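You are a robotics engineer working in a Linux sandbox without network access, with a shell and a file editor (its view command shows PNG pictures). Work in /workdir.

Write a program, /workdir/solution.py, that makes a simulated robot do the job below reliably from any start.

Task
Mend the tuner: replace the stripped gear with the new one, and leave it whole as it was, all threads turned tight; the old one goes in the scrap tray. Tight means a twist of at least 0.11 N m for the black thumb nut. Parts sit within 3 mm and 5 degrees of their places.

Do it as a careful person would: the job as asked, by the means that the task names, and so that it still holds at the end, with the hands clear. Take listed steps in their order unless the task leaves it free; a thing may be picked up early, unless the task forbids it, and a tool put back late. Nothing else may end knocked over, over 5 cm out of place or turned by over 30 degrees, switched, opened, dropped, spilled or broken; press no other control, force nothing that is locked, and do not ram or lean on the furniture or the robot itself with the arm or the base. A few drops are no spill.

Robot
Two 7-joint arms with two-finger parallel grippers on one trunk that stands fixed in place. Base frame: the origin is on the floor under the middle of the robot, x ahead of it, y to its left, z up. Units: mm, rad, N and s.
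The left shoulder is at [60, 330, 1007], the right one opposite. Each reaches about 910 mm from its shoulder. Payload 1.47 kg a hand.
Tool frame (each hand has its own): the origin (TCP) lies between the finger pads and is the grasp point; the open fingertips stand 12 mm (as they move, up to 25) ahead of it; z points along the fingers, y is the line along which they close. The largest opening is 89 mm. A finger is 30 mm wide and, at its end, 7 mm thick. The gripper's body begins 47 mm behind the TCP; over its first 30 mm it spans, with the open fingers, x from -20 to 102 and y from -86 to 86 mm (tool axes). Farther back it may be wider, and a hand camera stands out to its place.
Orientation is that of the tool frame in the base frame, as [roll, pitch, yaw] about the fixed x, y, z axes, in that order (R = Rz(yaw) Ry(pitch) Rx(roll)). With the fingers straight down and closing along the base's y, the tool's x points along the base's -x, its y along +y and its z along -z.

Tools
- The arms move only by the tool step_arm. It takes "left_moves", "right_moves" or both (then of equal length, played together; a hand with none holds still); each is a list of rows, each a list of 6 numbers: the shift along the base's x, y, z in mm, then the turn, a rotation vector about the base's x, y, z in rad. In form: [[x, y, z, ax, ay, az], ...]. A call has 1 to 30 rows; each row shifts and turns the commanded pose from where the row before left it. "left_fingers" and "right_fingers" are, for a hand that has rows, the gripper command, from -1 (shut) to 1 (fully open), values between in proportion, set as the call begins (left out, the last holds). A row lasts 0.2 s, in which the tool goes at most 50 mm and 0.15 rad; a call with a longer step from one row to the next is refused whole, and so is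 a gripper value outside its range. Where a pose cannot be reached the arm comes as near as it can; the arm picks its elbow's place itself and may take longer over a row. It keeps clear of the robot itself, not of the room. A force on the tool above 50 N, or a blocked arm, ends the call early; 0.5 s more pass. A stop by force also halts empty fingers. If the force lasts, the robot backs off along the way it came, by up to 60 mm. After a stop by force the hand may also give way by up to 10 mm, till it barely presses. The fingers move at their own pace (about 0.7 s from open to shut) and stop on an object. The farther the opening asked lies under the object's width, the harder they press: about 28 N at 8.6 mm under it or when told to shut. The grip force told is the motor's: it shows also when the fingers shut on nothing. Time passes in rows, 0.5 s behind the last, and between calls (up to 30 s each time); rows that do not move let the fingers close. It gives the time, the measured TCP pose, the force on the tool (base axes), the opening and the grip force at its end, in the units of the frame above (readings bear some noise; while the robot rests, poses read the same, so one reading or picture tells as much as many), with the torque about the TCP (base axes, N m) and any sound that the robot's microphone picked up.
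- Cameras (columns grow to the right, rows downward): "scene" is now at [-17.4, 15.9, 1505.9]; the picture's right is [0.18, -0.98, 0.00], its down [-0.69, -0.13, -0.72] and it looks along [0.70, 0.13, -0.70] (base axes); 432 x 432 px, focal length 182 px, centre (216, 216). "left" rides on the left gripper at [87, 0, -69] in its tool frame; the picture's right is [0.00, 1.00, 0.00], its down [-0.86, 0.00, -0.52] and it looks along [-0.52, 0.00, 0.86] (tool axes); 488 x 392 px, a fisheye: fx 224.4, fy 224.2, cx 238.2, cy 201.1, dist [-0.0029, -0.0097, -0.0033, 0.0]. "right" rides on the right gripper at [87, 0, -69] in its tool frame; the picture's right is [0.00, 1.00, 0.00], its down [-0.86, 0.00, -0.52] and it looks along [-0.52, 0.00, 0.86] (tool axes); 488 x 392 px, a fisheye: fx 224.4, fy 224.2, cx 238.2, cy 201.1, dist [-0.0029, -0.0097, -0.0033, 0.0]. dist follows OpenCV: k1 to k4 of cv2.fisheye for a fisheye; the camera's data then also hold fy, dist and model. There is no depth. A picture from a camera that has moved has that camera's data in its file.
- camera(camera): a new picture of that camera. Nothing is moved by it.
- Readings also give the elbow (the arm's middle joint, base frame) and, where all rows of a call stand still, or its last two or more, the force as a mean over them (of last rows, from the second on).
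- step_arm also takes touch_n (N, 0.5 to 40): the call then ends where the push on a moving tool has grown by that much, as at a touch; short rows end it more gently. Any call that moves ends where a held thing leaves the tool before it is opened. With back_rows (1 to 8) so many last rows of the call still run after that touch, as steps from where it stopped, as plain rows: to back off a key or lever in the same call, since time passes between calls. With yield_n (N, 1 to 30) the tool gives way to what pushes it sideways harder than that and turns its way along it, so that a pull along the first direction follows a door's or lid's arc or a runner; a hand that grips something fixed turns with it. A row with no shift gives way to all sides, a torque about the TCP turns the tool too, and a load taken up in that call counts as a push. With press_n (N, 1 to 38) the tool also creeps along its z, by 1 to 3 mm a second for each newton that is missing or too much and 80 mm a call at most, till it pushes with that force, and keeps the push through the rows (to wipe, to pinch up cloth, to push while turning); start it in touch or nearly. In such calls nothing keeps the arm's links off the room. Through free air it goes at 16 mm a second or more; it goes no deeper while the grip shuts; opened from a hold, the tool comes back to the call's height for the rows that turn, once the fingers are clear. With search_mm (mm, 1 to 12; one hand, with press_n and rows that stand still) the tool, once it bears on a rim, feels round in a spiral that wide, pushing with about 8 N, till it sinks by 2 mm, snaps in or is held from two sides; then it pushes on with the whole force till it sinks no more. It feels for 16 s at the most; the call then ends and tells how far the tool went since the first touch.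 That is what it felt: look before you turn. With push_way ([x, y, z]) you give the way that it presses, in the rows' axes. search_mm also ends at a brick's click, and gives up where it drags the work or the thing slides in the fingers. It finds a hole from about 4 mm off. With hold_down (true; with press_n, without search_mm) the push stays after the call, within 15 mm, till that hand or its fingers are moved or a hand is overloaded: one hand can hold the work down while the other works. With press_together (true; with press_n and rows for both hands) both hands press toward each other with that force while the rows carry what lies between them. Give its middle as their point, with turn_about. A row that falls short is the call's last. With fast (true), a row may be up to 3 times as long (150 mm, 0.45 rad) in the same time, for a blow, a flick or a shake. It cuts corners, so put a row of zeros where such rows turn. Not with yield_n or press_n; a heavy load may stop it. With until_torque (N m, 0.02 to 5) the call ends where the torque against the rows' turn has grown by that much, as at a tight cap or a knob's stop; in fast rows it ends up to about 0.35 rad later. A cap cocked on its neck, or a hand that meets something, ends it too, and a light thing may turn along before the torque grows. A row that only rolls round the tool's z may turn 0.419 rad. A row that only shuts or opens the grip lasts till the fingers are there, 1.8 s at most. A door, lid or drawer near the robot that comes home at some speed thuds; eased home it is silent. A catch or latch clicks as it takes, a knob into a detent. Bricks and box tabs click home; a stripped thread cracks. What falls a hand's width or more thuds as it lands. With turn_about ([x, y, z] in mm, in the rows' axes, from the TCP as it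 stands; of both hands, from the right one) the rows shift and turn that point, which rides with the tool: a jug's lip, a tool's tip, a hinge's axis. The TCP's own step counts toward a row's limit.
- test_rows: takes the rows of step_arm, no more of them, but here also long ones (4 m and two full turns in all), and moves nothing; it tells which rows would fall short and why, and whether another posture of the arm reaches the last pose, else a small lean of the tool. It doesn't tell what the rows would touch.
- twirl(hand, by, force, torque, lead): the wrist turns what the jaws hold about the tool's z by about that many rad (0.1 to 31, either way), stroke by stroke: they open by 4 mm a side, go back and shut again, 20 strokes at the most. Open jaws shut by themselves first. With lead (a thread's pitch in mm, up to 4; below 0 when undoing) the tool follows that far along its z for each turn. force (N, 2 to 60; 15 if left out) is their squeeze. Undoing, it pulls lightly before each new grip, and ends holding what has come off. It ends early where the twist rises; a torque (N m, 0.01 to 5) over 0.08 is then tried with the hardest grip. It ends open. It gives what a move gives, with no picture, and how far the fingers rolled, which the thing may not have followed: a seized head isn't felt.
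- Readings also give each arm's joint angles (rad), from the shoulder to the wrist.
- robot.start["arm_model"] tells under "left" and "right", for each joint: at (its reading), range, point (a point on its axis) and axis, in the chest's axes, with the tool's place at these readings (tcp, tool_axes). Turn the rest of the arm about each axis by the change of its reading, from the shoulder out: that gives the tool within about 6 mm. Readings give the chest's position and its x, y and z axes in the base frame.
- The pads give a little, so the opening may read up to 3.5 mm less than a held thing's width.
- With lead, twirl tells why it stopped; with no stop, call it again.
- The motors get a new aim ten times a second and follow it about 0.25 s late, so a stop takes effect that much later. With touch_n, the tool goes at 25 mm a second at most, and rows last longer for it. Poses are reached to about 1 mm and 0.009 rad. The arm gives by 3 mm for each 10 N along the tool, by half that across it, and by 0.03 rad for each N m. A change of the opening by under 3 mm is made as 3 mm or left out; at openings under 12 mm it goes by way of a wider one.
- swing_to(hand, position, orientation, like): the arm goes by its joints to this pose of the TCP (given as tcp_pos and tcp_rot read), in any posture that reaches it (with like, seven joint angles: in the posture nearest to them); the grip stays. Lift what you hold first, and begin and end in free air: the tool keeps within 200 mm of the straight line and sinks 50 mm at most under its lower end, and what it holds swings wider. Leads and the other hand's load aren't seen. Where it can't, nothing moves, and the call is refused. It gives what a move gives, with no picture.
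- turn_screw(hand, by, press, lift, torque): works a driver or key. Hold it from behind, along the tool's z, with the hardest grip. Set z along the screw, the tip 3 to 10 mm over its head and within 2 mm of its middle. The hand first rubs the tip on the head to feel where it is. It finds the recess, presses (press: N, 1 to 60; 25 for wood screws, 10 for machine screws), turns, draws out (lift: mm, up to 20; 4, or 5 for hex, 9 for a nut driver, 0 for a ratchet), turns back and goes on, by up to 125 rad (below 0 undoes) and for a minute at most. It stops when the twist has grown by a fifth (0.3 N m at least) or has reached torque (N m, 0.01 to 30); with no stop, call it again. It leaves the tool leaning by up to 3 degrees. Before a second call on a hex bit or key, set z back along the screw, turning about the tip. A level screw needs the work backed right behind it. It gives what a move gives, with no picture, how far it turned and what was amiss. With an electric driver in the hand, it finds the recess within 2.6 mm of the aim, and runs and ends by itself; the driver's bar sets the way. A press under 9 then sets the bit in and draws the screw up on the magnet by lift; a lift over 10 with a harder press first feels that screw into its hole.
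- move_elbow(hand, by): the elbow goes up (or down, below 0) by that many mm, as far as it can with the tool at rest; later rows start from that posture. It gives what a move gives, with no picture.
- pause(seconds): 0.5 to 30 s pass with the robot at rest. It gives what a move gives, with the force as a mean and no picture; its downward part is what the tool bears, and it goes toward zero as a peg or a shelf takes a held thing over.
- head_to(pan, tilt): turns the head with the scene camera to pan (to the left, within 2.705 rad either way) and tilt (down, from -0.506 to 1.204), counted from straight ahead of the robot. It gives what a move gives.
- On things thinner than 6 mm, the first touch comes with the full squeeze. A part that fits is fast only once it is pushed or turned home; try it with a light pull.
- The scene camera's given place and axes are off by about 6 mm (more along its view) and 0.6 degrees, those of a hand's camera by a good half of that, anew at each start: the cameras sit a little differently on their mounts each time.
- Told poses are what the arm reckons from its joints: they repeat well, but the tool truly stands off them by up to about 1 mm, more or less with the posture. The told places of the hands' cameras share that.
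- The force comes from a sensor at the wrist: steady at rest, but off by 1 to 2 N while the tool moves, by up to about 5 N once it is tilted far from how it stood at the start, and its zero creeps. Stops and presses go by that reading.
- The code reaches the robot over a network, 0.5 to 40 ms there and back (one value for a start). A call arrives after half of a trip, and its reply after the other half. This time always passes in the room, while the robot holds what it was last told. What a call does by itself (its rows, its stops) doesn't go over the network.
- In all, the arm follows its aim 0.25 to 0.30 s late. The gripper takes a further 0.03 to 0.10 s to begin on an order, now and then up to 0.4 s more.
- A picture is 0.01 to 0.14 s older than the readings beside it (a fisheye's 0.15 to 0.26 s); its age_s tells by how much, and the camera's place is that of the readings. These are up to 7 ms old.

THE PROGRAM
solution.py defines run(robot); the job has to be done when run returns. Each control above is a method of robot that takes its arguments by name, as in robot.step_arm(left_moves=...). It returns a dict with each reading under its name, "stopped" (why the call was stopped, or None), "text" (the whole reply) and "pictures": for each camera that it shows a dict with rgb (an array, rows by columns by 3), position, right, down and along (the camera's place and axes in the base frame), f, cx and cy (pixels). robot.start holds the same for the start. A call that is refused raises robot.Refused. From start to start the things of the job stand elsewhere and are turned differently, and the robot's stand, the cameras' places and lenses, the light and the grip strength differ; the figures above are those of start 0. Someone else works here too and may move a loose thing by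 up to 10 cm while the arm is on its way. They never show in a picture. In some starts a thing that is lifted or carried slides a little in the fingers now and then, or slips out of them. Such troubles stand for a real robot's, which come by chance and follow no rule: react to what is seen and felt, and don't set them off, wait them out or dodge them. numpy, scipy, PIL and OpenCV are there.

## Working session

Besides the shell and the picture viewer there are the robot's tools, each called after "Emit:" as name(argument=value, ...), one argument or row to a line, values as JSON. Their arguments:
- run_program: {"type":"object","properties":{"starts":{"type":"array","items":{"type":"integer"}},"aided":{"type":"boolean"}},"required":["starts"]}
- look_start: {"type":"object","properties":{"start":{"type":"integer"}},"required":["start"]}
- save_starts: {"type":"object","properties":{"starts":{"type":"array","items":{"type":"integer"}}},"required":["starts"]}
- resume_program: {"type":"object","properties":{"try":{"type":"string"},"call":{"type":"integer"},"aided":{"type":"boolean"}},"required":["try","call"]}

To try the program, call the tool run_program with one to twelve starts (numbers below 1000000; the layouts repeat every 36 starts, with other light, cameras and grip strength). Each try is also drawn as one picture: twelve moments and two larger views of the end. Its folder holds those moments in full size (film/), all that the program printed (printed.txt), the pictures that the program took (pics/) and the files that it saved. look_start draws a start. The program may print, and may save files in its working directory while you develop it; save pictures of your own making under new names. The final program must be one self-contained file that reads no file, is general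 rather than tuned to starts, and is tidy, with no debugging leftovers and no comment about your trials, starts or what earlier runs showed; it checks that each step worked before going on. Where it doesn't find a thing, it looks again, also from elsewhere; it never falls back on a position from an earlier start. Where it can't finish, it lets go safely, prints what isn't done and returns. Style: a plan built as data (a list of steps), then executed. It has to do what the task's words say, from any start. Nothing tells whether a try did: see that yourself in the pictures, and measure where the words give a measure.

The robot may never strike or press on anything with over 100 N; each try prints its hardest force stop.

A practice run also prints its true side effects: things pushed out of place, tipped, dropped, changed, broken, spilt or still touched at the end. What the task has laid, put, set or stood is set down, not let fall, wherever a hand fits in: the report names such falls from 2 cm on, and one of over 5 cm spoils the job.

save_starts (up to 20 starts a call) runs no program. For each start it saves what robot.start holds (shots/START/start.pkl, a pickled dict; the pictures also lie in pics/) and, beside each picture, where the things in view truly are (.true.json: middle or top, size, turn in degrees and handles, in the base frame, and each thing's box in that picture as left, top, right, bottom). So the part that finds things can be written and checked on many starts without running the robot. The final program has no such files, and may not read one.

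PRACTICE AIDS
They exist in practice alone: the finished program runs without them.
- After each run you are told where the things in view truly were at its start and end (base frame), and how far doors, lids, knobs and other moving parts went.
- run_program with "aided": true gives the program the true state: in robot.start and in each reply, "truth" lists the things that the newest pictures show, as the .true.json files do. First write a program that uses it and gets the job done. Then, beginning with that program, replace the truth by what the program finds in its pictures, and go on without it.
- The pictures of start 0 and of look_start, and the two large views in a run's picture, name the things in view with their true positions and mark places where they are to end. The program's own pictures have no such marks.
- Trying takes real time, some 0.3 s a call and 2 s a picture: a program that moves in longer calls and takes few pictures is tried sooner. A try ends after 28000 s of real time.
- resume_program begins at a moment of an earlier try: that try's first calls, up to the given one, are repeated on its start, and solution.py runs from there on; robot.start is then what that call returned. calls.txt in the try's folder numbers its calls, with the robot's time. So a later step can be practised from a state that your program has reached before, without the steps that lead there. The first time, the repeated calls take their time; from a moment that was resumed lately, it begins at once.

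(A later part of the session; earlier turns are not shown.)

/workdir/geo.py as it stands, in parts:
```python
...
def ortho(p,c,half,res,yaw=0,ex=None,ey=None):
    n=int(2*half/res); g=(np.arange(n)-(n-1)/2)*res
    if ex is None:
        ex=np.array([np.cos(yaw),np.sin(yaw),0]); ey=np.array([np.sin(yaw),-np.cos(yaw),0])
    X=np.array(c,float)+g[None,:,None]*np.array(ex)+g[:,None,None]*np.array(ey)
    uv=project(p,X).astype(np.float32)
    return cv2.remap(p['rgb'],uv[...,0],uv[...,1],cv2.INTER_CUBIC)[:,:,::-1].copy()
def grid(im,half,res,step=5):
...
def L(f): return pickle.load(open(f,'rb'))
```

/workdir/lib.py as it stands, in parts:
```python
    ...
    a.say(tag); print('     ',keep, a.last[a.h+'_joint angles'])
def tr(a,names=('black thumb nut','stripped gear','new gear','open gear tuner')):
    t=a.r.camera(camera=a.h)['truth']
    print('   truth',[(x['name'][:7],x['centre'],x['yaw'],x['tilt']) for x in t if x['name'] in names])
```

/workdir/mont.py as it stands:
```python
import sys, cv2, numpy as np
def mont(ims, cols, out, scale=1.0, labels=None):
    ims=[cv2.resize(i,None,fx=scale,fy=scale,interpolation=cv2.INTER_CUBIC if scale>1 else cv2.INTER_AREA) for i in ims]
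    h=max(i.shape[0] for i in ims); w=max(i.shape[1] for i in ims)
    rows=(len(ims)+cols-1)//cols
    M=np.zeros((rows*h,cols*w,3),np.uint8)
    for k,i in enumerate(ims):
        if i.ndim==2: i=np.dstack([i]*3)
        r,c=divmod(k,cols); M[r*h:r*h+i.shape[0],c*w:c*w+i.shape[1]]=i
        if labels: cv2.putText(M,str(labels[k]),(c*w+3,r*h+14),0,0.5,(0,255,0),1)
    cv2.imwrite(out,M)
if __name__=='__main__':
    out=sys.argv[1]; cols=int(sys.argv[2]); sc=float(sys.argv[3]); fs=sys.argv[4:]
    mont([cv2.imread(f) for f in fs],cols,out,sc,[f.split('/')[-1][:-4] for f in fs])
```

```bash
cd /workdir; cat $(ls -d runs/* | tail -1)/printed.txt | cut -c1-150
```

```text
move [1.3, -0.1, 0.4, -2.2, -3.5, -1.7]
  wait [0.5, 0.5, 0.2, -0.5, -2.5, -1.7]
  fix [-0.6, -0.8, 0.1, -0.5, -2.5, -1.7]
  fix [0.6, 1.0, 0.2, -1.9, 6.9, 6.3]
  fix [-0.4, -0.5, 0.2, -1.4, -0.8, -2.7]
  fix [0.6, -0.2, -1.1, -0.5, -2.5, -2.7]
move [-0.6, -0.6, 0.7, 3.8, 1.7, 2.5]
  wait [-0.5, -0.4, 0.7, 4.6, 1.1, 0.5]
  fix [0.5, 0.8, -0.4, 4.6, 1.1, 0.5]
  fix [-0.4, -0.2, 0.6, -5.4, -0.5, 0.5]
  fix [-0.1, -0.4, -0.6, -4.2, 1.1, 0.5]
  fix [0.4, 0.5, 0.6, 5.4, 0.5, 0.5]
move [-0.0, 0.4, -0.1, -4.9, -2.6, -1.4]
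  wait [-0.0, 0.3, -0.6, -4.1, 0.1, 0.6]
  fix [0.1, -0.4, -0.3, 5.9, 0.8, -0.4]
  fix [-0.2, 0.2, 1.3, -4.1, 0.1, -0.4]
  fix [-0.0, 0.1, -1.3, -4.1, 0.1, -0.4]
  fix [0.3, -0.6, 0.1, 5.9, 0.8, -0.4]
move [-0.1, 0.8, -0.6, -0.8, 1.9, 3.8]
  wait [-0.3, 0.3, 0.2, -2.4, 0.8, 2.8]
  fix [-0.3, 0.4, 0.2, -2.4, 0.8, 2.8]
  fix [1.0, -0.7, 0.1, 6.3, 0.6, -6.2]
  fix [-0.6, 0.4, -0.3, -4.1, -0.3, 2.8]
  fix [-0.4, 0.4, -0.1, -3.0, -2.0, 2.8]
open loop
[30.3, 14.7, -14.4, -4.1, -0.3, 2.8]
   back [-0.0, -0.1, 0.4, 2.3, -4.5, 2.8]
[30.4, 15.4, -15.3, 3.6, -2.4, 0.8]
   back [-0.1, 0.2, -0.5, 4.1, -3.3, 2.8]
[30.3, 15.4, -15.7, 2.4, -0.8, 2.8]
   back [-0.4, 0.1, -0.6, 3.6, -2.4, 2.8]
   tiny [-0.0, 0.3, -0.1, 3.6, -2.4, 2.8]
   tiny [-0.0, 0.3, -0.2, 3.6, -2.4, 2.8]
   tiny [1.1, 0.6, 0.0, 1.7, -3.6, 2.8]
   tiny [1.0, 0.5, -0.1, 3.6, -2.4, 2.8]
   tiny [1.0, 0.5, -0.1, 1.7, -3.6, 2.8]
   tiny [1.0, 0.5, -0.1, 1.7, -3.6, 2.8]
   tiny [1.9, 0.1, 0.1, 3.6, -2.4, 2.8]
   tiny [1.6, -0.0, 0.1, 1.7, -3.6, 2.8]
   down [1.5, -0.0, -4.6, 3.6, -2.4, 2.8]
   down [1.9, -0.3, -10.1, 3.6, -2.4, 2.8]
   down [1.7, -0.2, -14.6, 1.7, -3.6, 2.8]
left 885 0 0 left hand would fall short: row 13, 14, 15, 16, 17, 18, 19, 20, 21, 22, 23, 24, 25, 26 (row 13: the arm is str
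left 885 0 1.57 left hand would fall short: row 13, 14, 15, 16, 17, 18, 19, 20, 21, 22, 23, 24, 25, 26 (row 13: the arm is str
left 885 0 3.11 left hand would fall short: row 13, 14, 15, 16, 17, 18, 19, 20, 21, 22, 23, 24, 25, 26 (row 13: the arm is str
left 885 0.3 0 left hand would fall short: row 21, 22, 23, 24, 25, 26 (row 21: the arm is stretched; short by 11.0 mm and 0.0
left 885 0.3 1.57 left hand would fall short: row 21, 22, 23, 24, 25, 26 (row 21: the arm is stretched; short by 12.0 mm and 0.0
left 885 0.3 3.11 left hand would fall short: row 21, 22, 23, 24, 25, 26 (row 21: the arm is stretched; short by 12.0 mm and 0.0
left 960 0 0 left hand would fall short: row 11, 12, 13, 14, 15, 16, 17, 18, 19, 20, 21, 22, 23, 24, 25, 26 (row 11: the ar
left 960 0 1.57 left hand would fall short: row 11, 12, 13, 14, 15, 16, 17, 18, 19, 20, 21, 22, 23, 24, 25, 26 (row 11: the ar
left 960 0 3.11 left hand would fall short: row 11, 12, 13, 14, 15, 16, 17, 18, 19, 20, 21, 22, 23, 24, 25, 26 (row 11: the ar
left 960 0.3 0 left hand would fall short: row 19, 20, 21, 22, 23, 24, 25, 26 (row 19: the arm is stretched; short by 7.0 mm 
left 960 0.3 1.57 left hand would fall short: row 19, 20, 21, 22, 23, 24, 25, 26 (row 19: the arm is stretched; short by 7.0 mm 
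left 960 0.3 3.11 left hand would fall short: row 19, 20, 21, 22, 23, 24, 25, 26 (row 19: the arm is stretched; short by 7.0 mm 
right 885 0 0 right hand would fall short: row 1, 2, 3, 4, 5, 6, 7, 8, 9, 10, 11, 12, 13, 14, 15, 16, 17, 18, 19, 20, 21, 22
right 885 0 -1.57 right hand would fall short: row 1, 2, 3, 4, 5, 6, 7, 8, 9, 10, 11, 12, 13, 14, 15, 16, 17, 18, 19, 20, 21, 22
right 885 0 -3.11 right hand would fall short: row 1, 2, 3, 4, 5, 6, 7, 8, 9, 10, 11, 12, 13, 14, 15, 16, 17, 18, 19, 20, 21, 22
right 885 0.3 0 right hand would fall short: row 6, 7, 8, 9, 10, 11, 12, 13, 14, 15, 16, 17, 18, 19, 20, 21, 22, 23, 24, 25, 2
right 885 0.3 -1.57 right hand would fall short: row 6, 7, 8, 9, 10, 11, 12, 13, 14, 15, 16, 17, 18, 19, 20, 21, 22, 23, 24, 25, 2
right 885 0.3 -3.11 right hand would fall short: row 1, 2, 3, 4, 5, 6, 7, 8, 9, 10, 11, 12, 13, 14, 15, 16, 17, 18, 19, 20, 21, 22
right 960 0 0 right hand would fall short: row 11, 12, 13, 14, 15, 16, 17, 18, 19, 20, 21, 22, 23, 24, 25, 26 (row 11: the a
right 960 0 -1.57 right hand would fall short: row 11, 12, 13, 14, 15, 16, 17, 18, 19, 20, 21, 22, 23, 24, 25, 26 (row 11: the a
right 960 0 -3.11 right hand would fall short: row 1, 2, 3, 4, 5, 6, 7, 8, 9, 10, 11, 12, 13, 14, 15, 16, 17, 18, 19, 20, 21, 22
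right 960 0.3 0 right hand would fall short: row 19, 20, 21, 22, 23, 24, 25, 26 (row 19: the arm is stretched; short by 7.0 mm
right 960 0.3 -1.57 right hand would fall short: row 19, 20, 21, 22, 23, 24, 25, 26 (row 19: the arm is stretched; short by 9.0 mm
right 960 0.3 -3.11 right hand would fall short: row 1, 2, 3, 4, 5, 6, 7, 8, 9, 10, 11, 12, 13, 14, 15, 16, 17, 18, 19, 20, 21, 22
```

```bash
cd /workdir; cat > tmp.py <<'E'
from mont import *
from geo import *
import json
u=np.array([1,1,0])/2**.5; w=np.array([-1,1,0])/2**.5
c=np.array([601,63.8,860.])
p=L('runs/003_start0/a0.pkl')['pic']
H=400;res=0.9
im=grid(ortho(p,c,H,res,ex=u,ey=w),H,res,50)
for s in range(36):
    T={}
    for cam in ['scene','left','right']:
        for t in json.load(open(f'shots/{s}/pics/000_{cam}.true.json'))['things']: T[t['name']]=t
    t0=np.array(T['stripped gear']['centre'])
    for n,col in (('new gear',(255,0,0)),('scrap tray inside',(0,0,255))):
        d=np.array(T[n].get('centre',T[n].get('top')))-t0
        q=(int((H+d@u)/res),int((H+d@w)/res)); cv2.circle(im,q,6,col,2); cv2.putText(im,str(s),(q[0]+6,q[1]),0,0.35,col,1)
p2=L('runs/004_start0/s0.pkl')['pic']
im2=cv2.resize(p2['rgb'][70:280,190:400,::-1],(888,888),interpolation=cv2.INTER_CUBIC)
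mont([im,im2],2,'v/a.png')
E
python3 tmp.py
```

```text
(no output)
```

View /workdir/v/a.png

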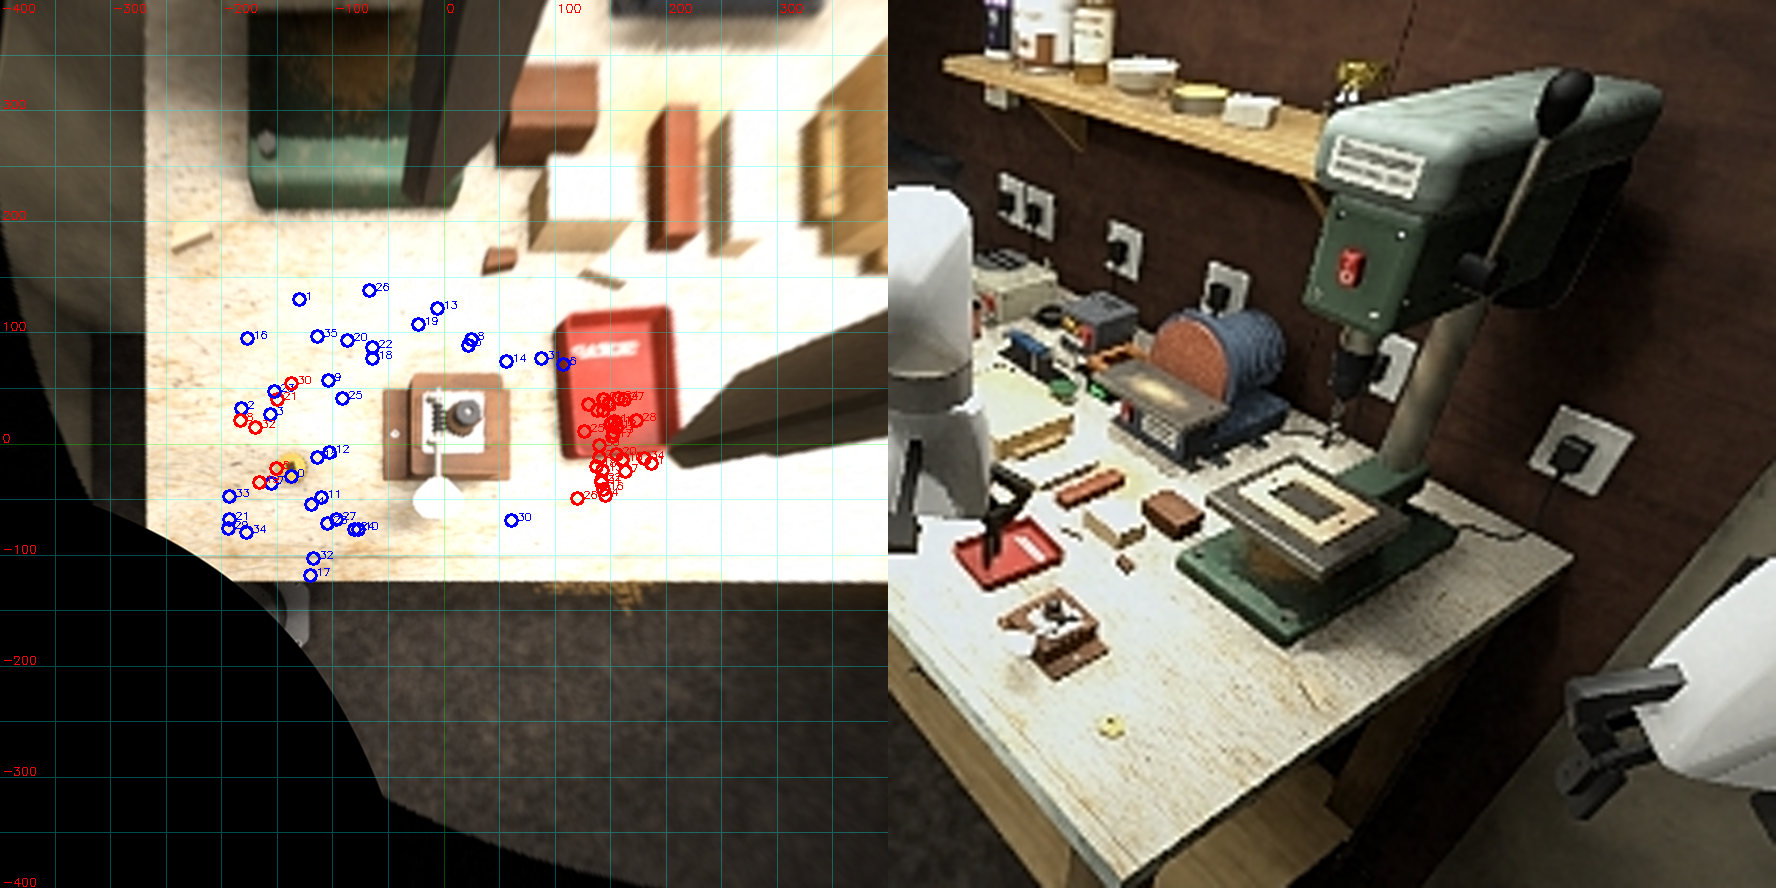

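```bash
cd /workdir; cat > aided.py <<'E'
import numpy as np, cv2, pickle, time
from scipy.spatial.transform import Rotation as Rot
PI=np.pi; UP=np.array([0,0,1.])
SH={'left':np.array([60,330,1007.]),'right':np.array([60,-330,1007.])}
def fwd(y): return np.array([np.cos(y),np.sin(y),0])
def att(yaw,lean=(0,0,0)):
    return Rot.from_rotvec(lean)*Rot.from_euler('z',yaw)*Rot.from_matrix(np.diag([-1.,1,-1]))
N=[0]
class Arm:
    def __init__(s,robot,hand):
        s.r=robot; s.h=hand; s.side=1 if hand=='left' else -1; s.last=robot.start; s.sync()
    def __getitem__(s,k): return np.array(s.last[s.h+'_'+k])
    @property
    def pos(s): return s['tcp_pos']
    @property
    def rot(s): return Rot.from_euler('xyz',s['tcp_rot'])
    def az(s,p): d=p-SH[s.h]; return np.arctan2(d[1],d[0])
    def far(s,p): return np.hypot(*(p-SH[s.h])[:2])
    def sync(s):
        s.aim=s.pos; s.aimr=s.rot; s.n=1
        z=s.rot.apply([0,0,1]); c=np.cross(-UP,z); n=np.linalg.norm(c); s.lean=c/max(n,1e-9)*np.arcsin(n)
        x=(Rot.from_rotvec(-s.lean)*s.rot).apply([-1,0,0]); y=np.arctan2(x[1],x[0])
        g=s.az(s.pos)+s.side*(PI+s['joint angles'][6]); s.yaw=y+2*PI*round((g-y)/2/PI)
    def unwrap(s,yaw,p):
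        a=s.az(p); return a+s.side*((s.side*(yaw-a))%(2*PI))
    def say(s,tag=''):
        l=s.last;h=s.h
        print(tag,'t',l['clock'],l[h+'_tcp_pos'],l[h+'_tcp_rot'],'F',l[h+'_ft_force'],'M',l[h+'_moment'],'open',l[h+'_opening'],l[h+'_grasp_force'],'stop',(l['stopped'] or '')[:90])
    def step(s,rows,opening=None,**k):
        a={s.h+'_moves':[[float(x) for x in r] for r in rows]}
        if opening is not None: a[s.h+'_fingers']=float(np.clip(opening/89*2-1,-1,1))
        s.last=s.r.step_arm(**a,**k)
        if s.last['stopped']: print('   STOP',s.last['stopped'][:150])
        for l in s.last['text'].split('\n'):
            if not l.startswith(('left','right','chest','head','clock','stopped')): print('   TEXT',l)
    def go(s,p,yaw=None,lean=(0,0,0),opening=None,v=40,**k):
        p=np.array(p,float); yaw=s.yaw if yaw is None else yaw; lean=np.array(lean,float)
        n=int(max(1,np.ceil(np.linalg.norm(p-s.aim)/v),np.ceil((abs(yaw-s.yaw)+np.linalg.norm(lean-s.lean))/0.135)))
        rows=[];R=s.aimr
        for i in range(1,n+1):
            Q=att(s.yaw+(yaw-s.yaw)*i/n,s.lean+(lean-s.lean)*i/n); rows.append(np.r_[(p-s.aim)/n,(Q*R.inv()).as_rotvec()]); R=Q
        rows+=[np.zeros(6)]*2
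        while rows:
            s.step(rows[:30],opening,**k); rows=rows[30:]
            if s.last['stopped']: s.sync(); return False
        e=s.pos-p
        if np.linalg.norm(e)>3: print('   SHORT',e); s.sync(); return False
        s.n+=1; g=max(0.15,1/s.n)
        s.aim=p+g*e; s.aimr=Rot.from_rotvec(g*(s.rot*R.inv()).as_rotvec())*R; s.yaw=yaw; s.lean=lean
        return True
    def grip(s,mm): s.step([[0]*6]*5,mm)
    def pic(s,name,cam=None):
        cam=cam or s.h
        r=s.r.camera(camera=cam); p=r['pictures'][cam]
        for t in r['truth']: TR[t['name']]=t
        N[0]+=1
        pickle.dump(dict(pic=p,truth=r.get('truth'),known=dict(TR),pos=s.pos,rot=s['tcp_rot'],opening=s['opening'],hand=s.h),open(f'{N[0]:02d}_{name}.pkl','wb'))
        seen={t['name']:t for t in r['truth']}
        print('  ',name,[(n[:5],seen[n].get('centre',seen[n].get('top')),seen[n]['yaw'],seen[n].get('tilt')) for n in NAMES if n in seen], 'tcp',s.pos.tolist(),s['opening'])
        return p
NAMES=('black thumb nut','stripped gear','new gear','scrap tray inside')
TR={}
def at(n): t=TR[n]; return np.array(t.get('centre',t.get('top')))
def run(robot):
    t0=time.time()
    for t in robot.start['truth']: TR[t['name']]=t
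    stud=at('stripped gear'); 
    stud[0]=495+round((stud[0]-495)/35.355)*35.355; stud[1]=28.3+round((stud[1]-28.3)/35.355)*35.355; stud[2]=0
    arms=[Arm(robot,h) for h in ('left','right')]
    arms.sort(key=lambda a:max(a.far(stud)+60,a.far(at('new gear')),a.far(at('scrap tray inside'))-30))
    a,b=arms; print('worker',a.h)
    b.go([290,b.side*380,1150],b.az(np.array([290,b.side*380,0]))+b.side*0.5); b.say('park')
    a.last=b.last
    az=a.az(stud); s=a.side
    a.go(stud-60*fwd(az)+1060*UP,az+s*0.6); a.say('survey'); a.pic('survey'); a.pic('scene','scene')
    for k,(rel,z) in enumerate(((0.6,975),(2.2,975),(3.8,975))):
        a.go(stud+z*UP,az+s*rel); a.pic(f'cal{k}')
    Y=a.unwrap(-3*PI/4,stud); u=fwd(PI/4)
    a.go(stud-70*u+945*UP,Y); a.pic('top')
    a.go(stud+955*UP,Y,opening=32); a.pic('over')
    a.go(stud+935.8*UP,Y,v=5); a.pic('at_nut')
    turned=0
    for k in range(8):
        a.last=robot.twirl(hand=a.h,by=-12.6,force=20,lead=-0.8); a.sync(); a.say('twirl')
        turned-=a.last['fingers rolled']; print('turned',turned)
        if a['opening']<21: break
        a.go(stud+(935.8+turned*0.8/2/PI)*UP)
    a.pic('nut_off')
    a.go(a.aim*[1,1,0]+955*UP); a.pic('nut_up')
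    best=None
    for du in (-150,-120,-90,90,120):
        for dw in (-100,-70,-40,0,40):
            q=stud+du*u+dw*fwd(3*PI/4)
            if np.hypot(*(q-at('new gear'))[:2])>75 and np.hypot(*(q-at('scrap tray inside'))[:2])>115 and a.far(q)<660:
                c=np.hypot(du,dw)
                if best is None or c<best[0]: best=(c,q)
    spot=best[1]
    a.go(spot+955*UP,Y); a.pic('nut_carried')
    a.go(spot+892*UP,Y); a.pic('nut_low')
    a.go(spot+880*UP,v=1,touch_n=2); a.say('set'); a.grip(36); a.pic('nut_set')
    a.go(spot+955*UP); a.pic('nut_left')
    a.go(stud-70*u+945*UP,Y,opening=89); a.pic('top_old')
    a.go(stud+4*u+955*UP,Y,opening=38)
    a.go(stud+4*u+925.8*UP,Y,v=5); a.grip(0); a.pic('old_grip')
    a.go(stud+4*u+955*UP,Y,v=4); a.pic('old_up')
    tray=at('scrap tray inside')*[1,1,0]
    for k in range(2):
        ex=max(0,a.far(tray)-670); lean=np.cross(fwd(a.az(tray)),UP)*min(0.6,ex/230)
        ty=np.radians(TR['scrap tray inside']['yaw']); ty=min((a.unwrap(ty+j*PI,tray) for j in (0,1)),key=lambda y:abs(y-a.az(tray)-s*PI))
        tz=att(ty,lean).apply([0,0,1])
        a.go(tray+925*UP-24*tz,ty,lean); a.pic('over_tray')
        t2=at('scrap tray inside')*[1,1,0]
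        if np.linalg.norm(t2-tray)<5: break
        tray=t2
    a.go(tray+876*UP-24*tz,ty,lean); a.pic('in_tray')
    a.go(tray+858*UP-24*tz,ty,lean,v=1,touch_n=2); a.say('set'); a.grip(38); a.pic('old_set')
    a.go(tray+925*UP-24*tz,ty,lean); a.pic('old_left')
    a.go(stud-70*u+955*UP,Y,opening=89); a.pic('top_bare')
    def pick(name,op,off,free):
        for k in range(3):
            g=at(name)*[1,1,0]; gy=np.radians(TR[name]['yaw'])
            if a.far(g)>700: print('too far',name); return False
            y=min((a.unwrap(gy+j*PI/2,g) for j in range(4)),key=lambda y:abs(y-a.az(g)-s*0.9)+9*(abs(y-a.az(g))<0.2)) if not free else Y
            a.go(g+960*UP,y,opening=op); a.pic('far_'+name[:3])
            if np.linalg.norm(at(name)*[1,1,0]-g)>4: continue
            a.go(g+905*UP,y); a.pic('near_'+name[:3])
            if np.linalg.norm(at(name)*[1,1,0]-g)<4: break
        q=g-off*fwd(y)
        a.go(q+885.3*UP,y,v=5); a.pic('at_'+name[:3]); a.grip(0); a.pic('grip_'+name[:3])
        a.go(q+955*UP,y,v=20); a.pic('up_'+name[:3]); return True
    if not pick('new gear',44,4,False): return
    a.go(stud+4*u+955*UP,Y); a.pic('gear_over')
    if a['opening']<20: print('LOST'); a.pic('scene','scene'); return
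    a.go(stud+4*u+945*UP,Y,v=5); a.pic('gear_near')
    a.go(stud+4*u+922*UP,Y,v=1,touch_n=3); a.say('down'); a.pic('gear_down')
    if a.pos[2]>927:
        a.step([[0]*6]*10,press_n=6,search_mm=2); a.sync(); a.say('search'); a.pic('gear_search')
    a.grip(38); a.go(a.aim*[1,1,0]+955*UP,Y,v=10); a.pic('gear_left')
    a.go(stud-70*u+945*UP,Y,opening=89); a.pic('top_new')
    a.go(a.aim*[1,1,0]+960*UP)
    if not pick('black thumb nut',40,0,True): return
    a.go(stud+955*UP,Y); a.pic('nut_over')
    if a['opening']<10: print('LOST'); a.pic('scene','scene'); return
    a.go(stud+947*UP,Y,v=5); a.pic('nut_near')
    a.go(stud+936*UP,Y,v=.5,touch_n=2); a.say('down'); a.pic('nut_down')
    for k in range(6):
        a.last=robot.twirl(hand=a.h,by=12.6,force=20,lead=0.8,torque=0.15); a.sync(); a.say('twirl'); print(a.last['fingers rolled'])
        if a.last['stopped']: break
        a.go(stud+max(935.8,a.pos[2])*UP)
    a.pic('tight')
    a.go(a.aim*[1,1,0]+960*UP); a.go(stud-70*u+945*UP,Y,opening=89); a.pic('top_end')
    a.go(stud-60*fwd(az)+1060*UP,az+s*0.6); a.pic('end')
    print('real',time.time()-t0)
E
cp aided.py solution.py
```

```text
(no output)
```

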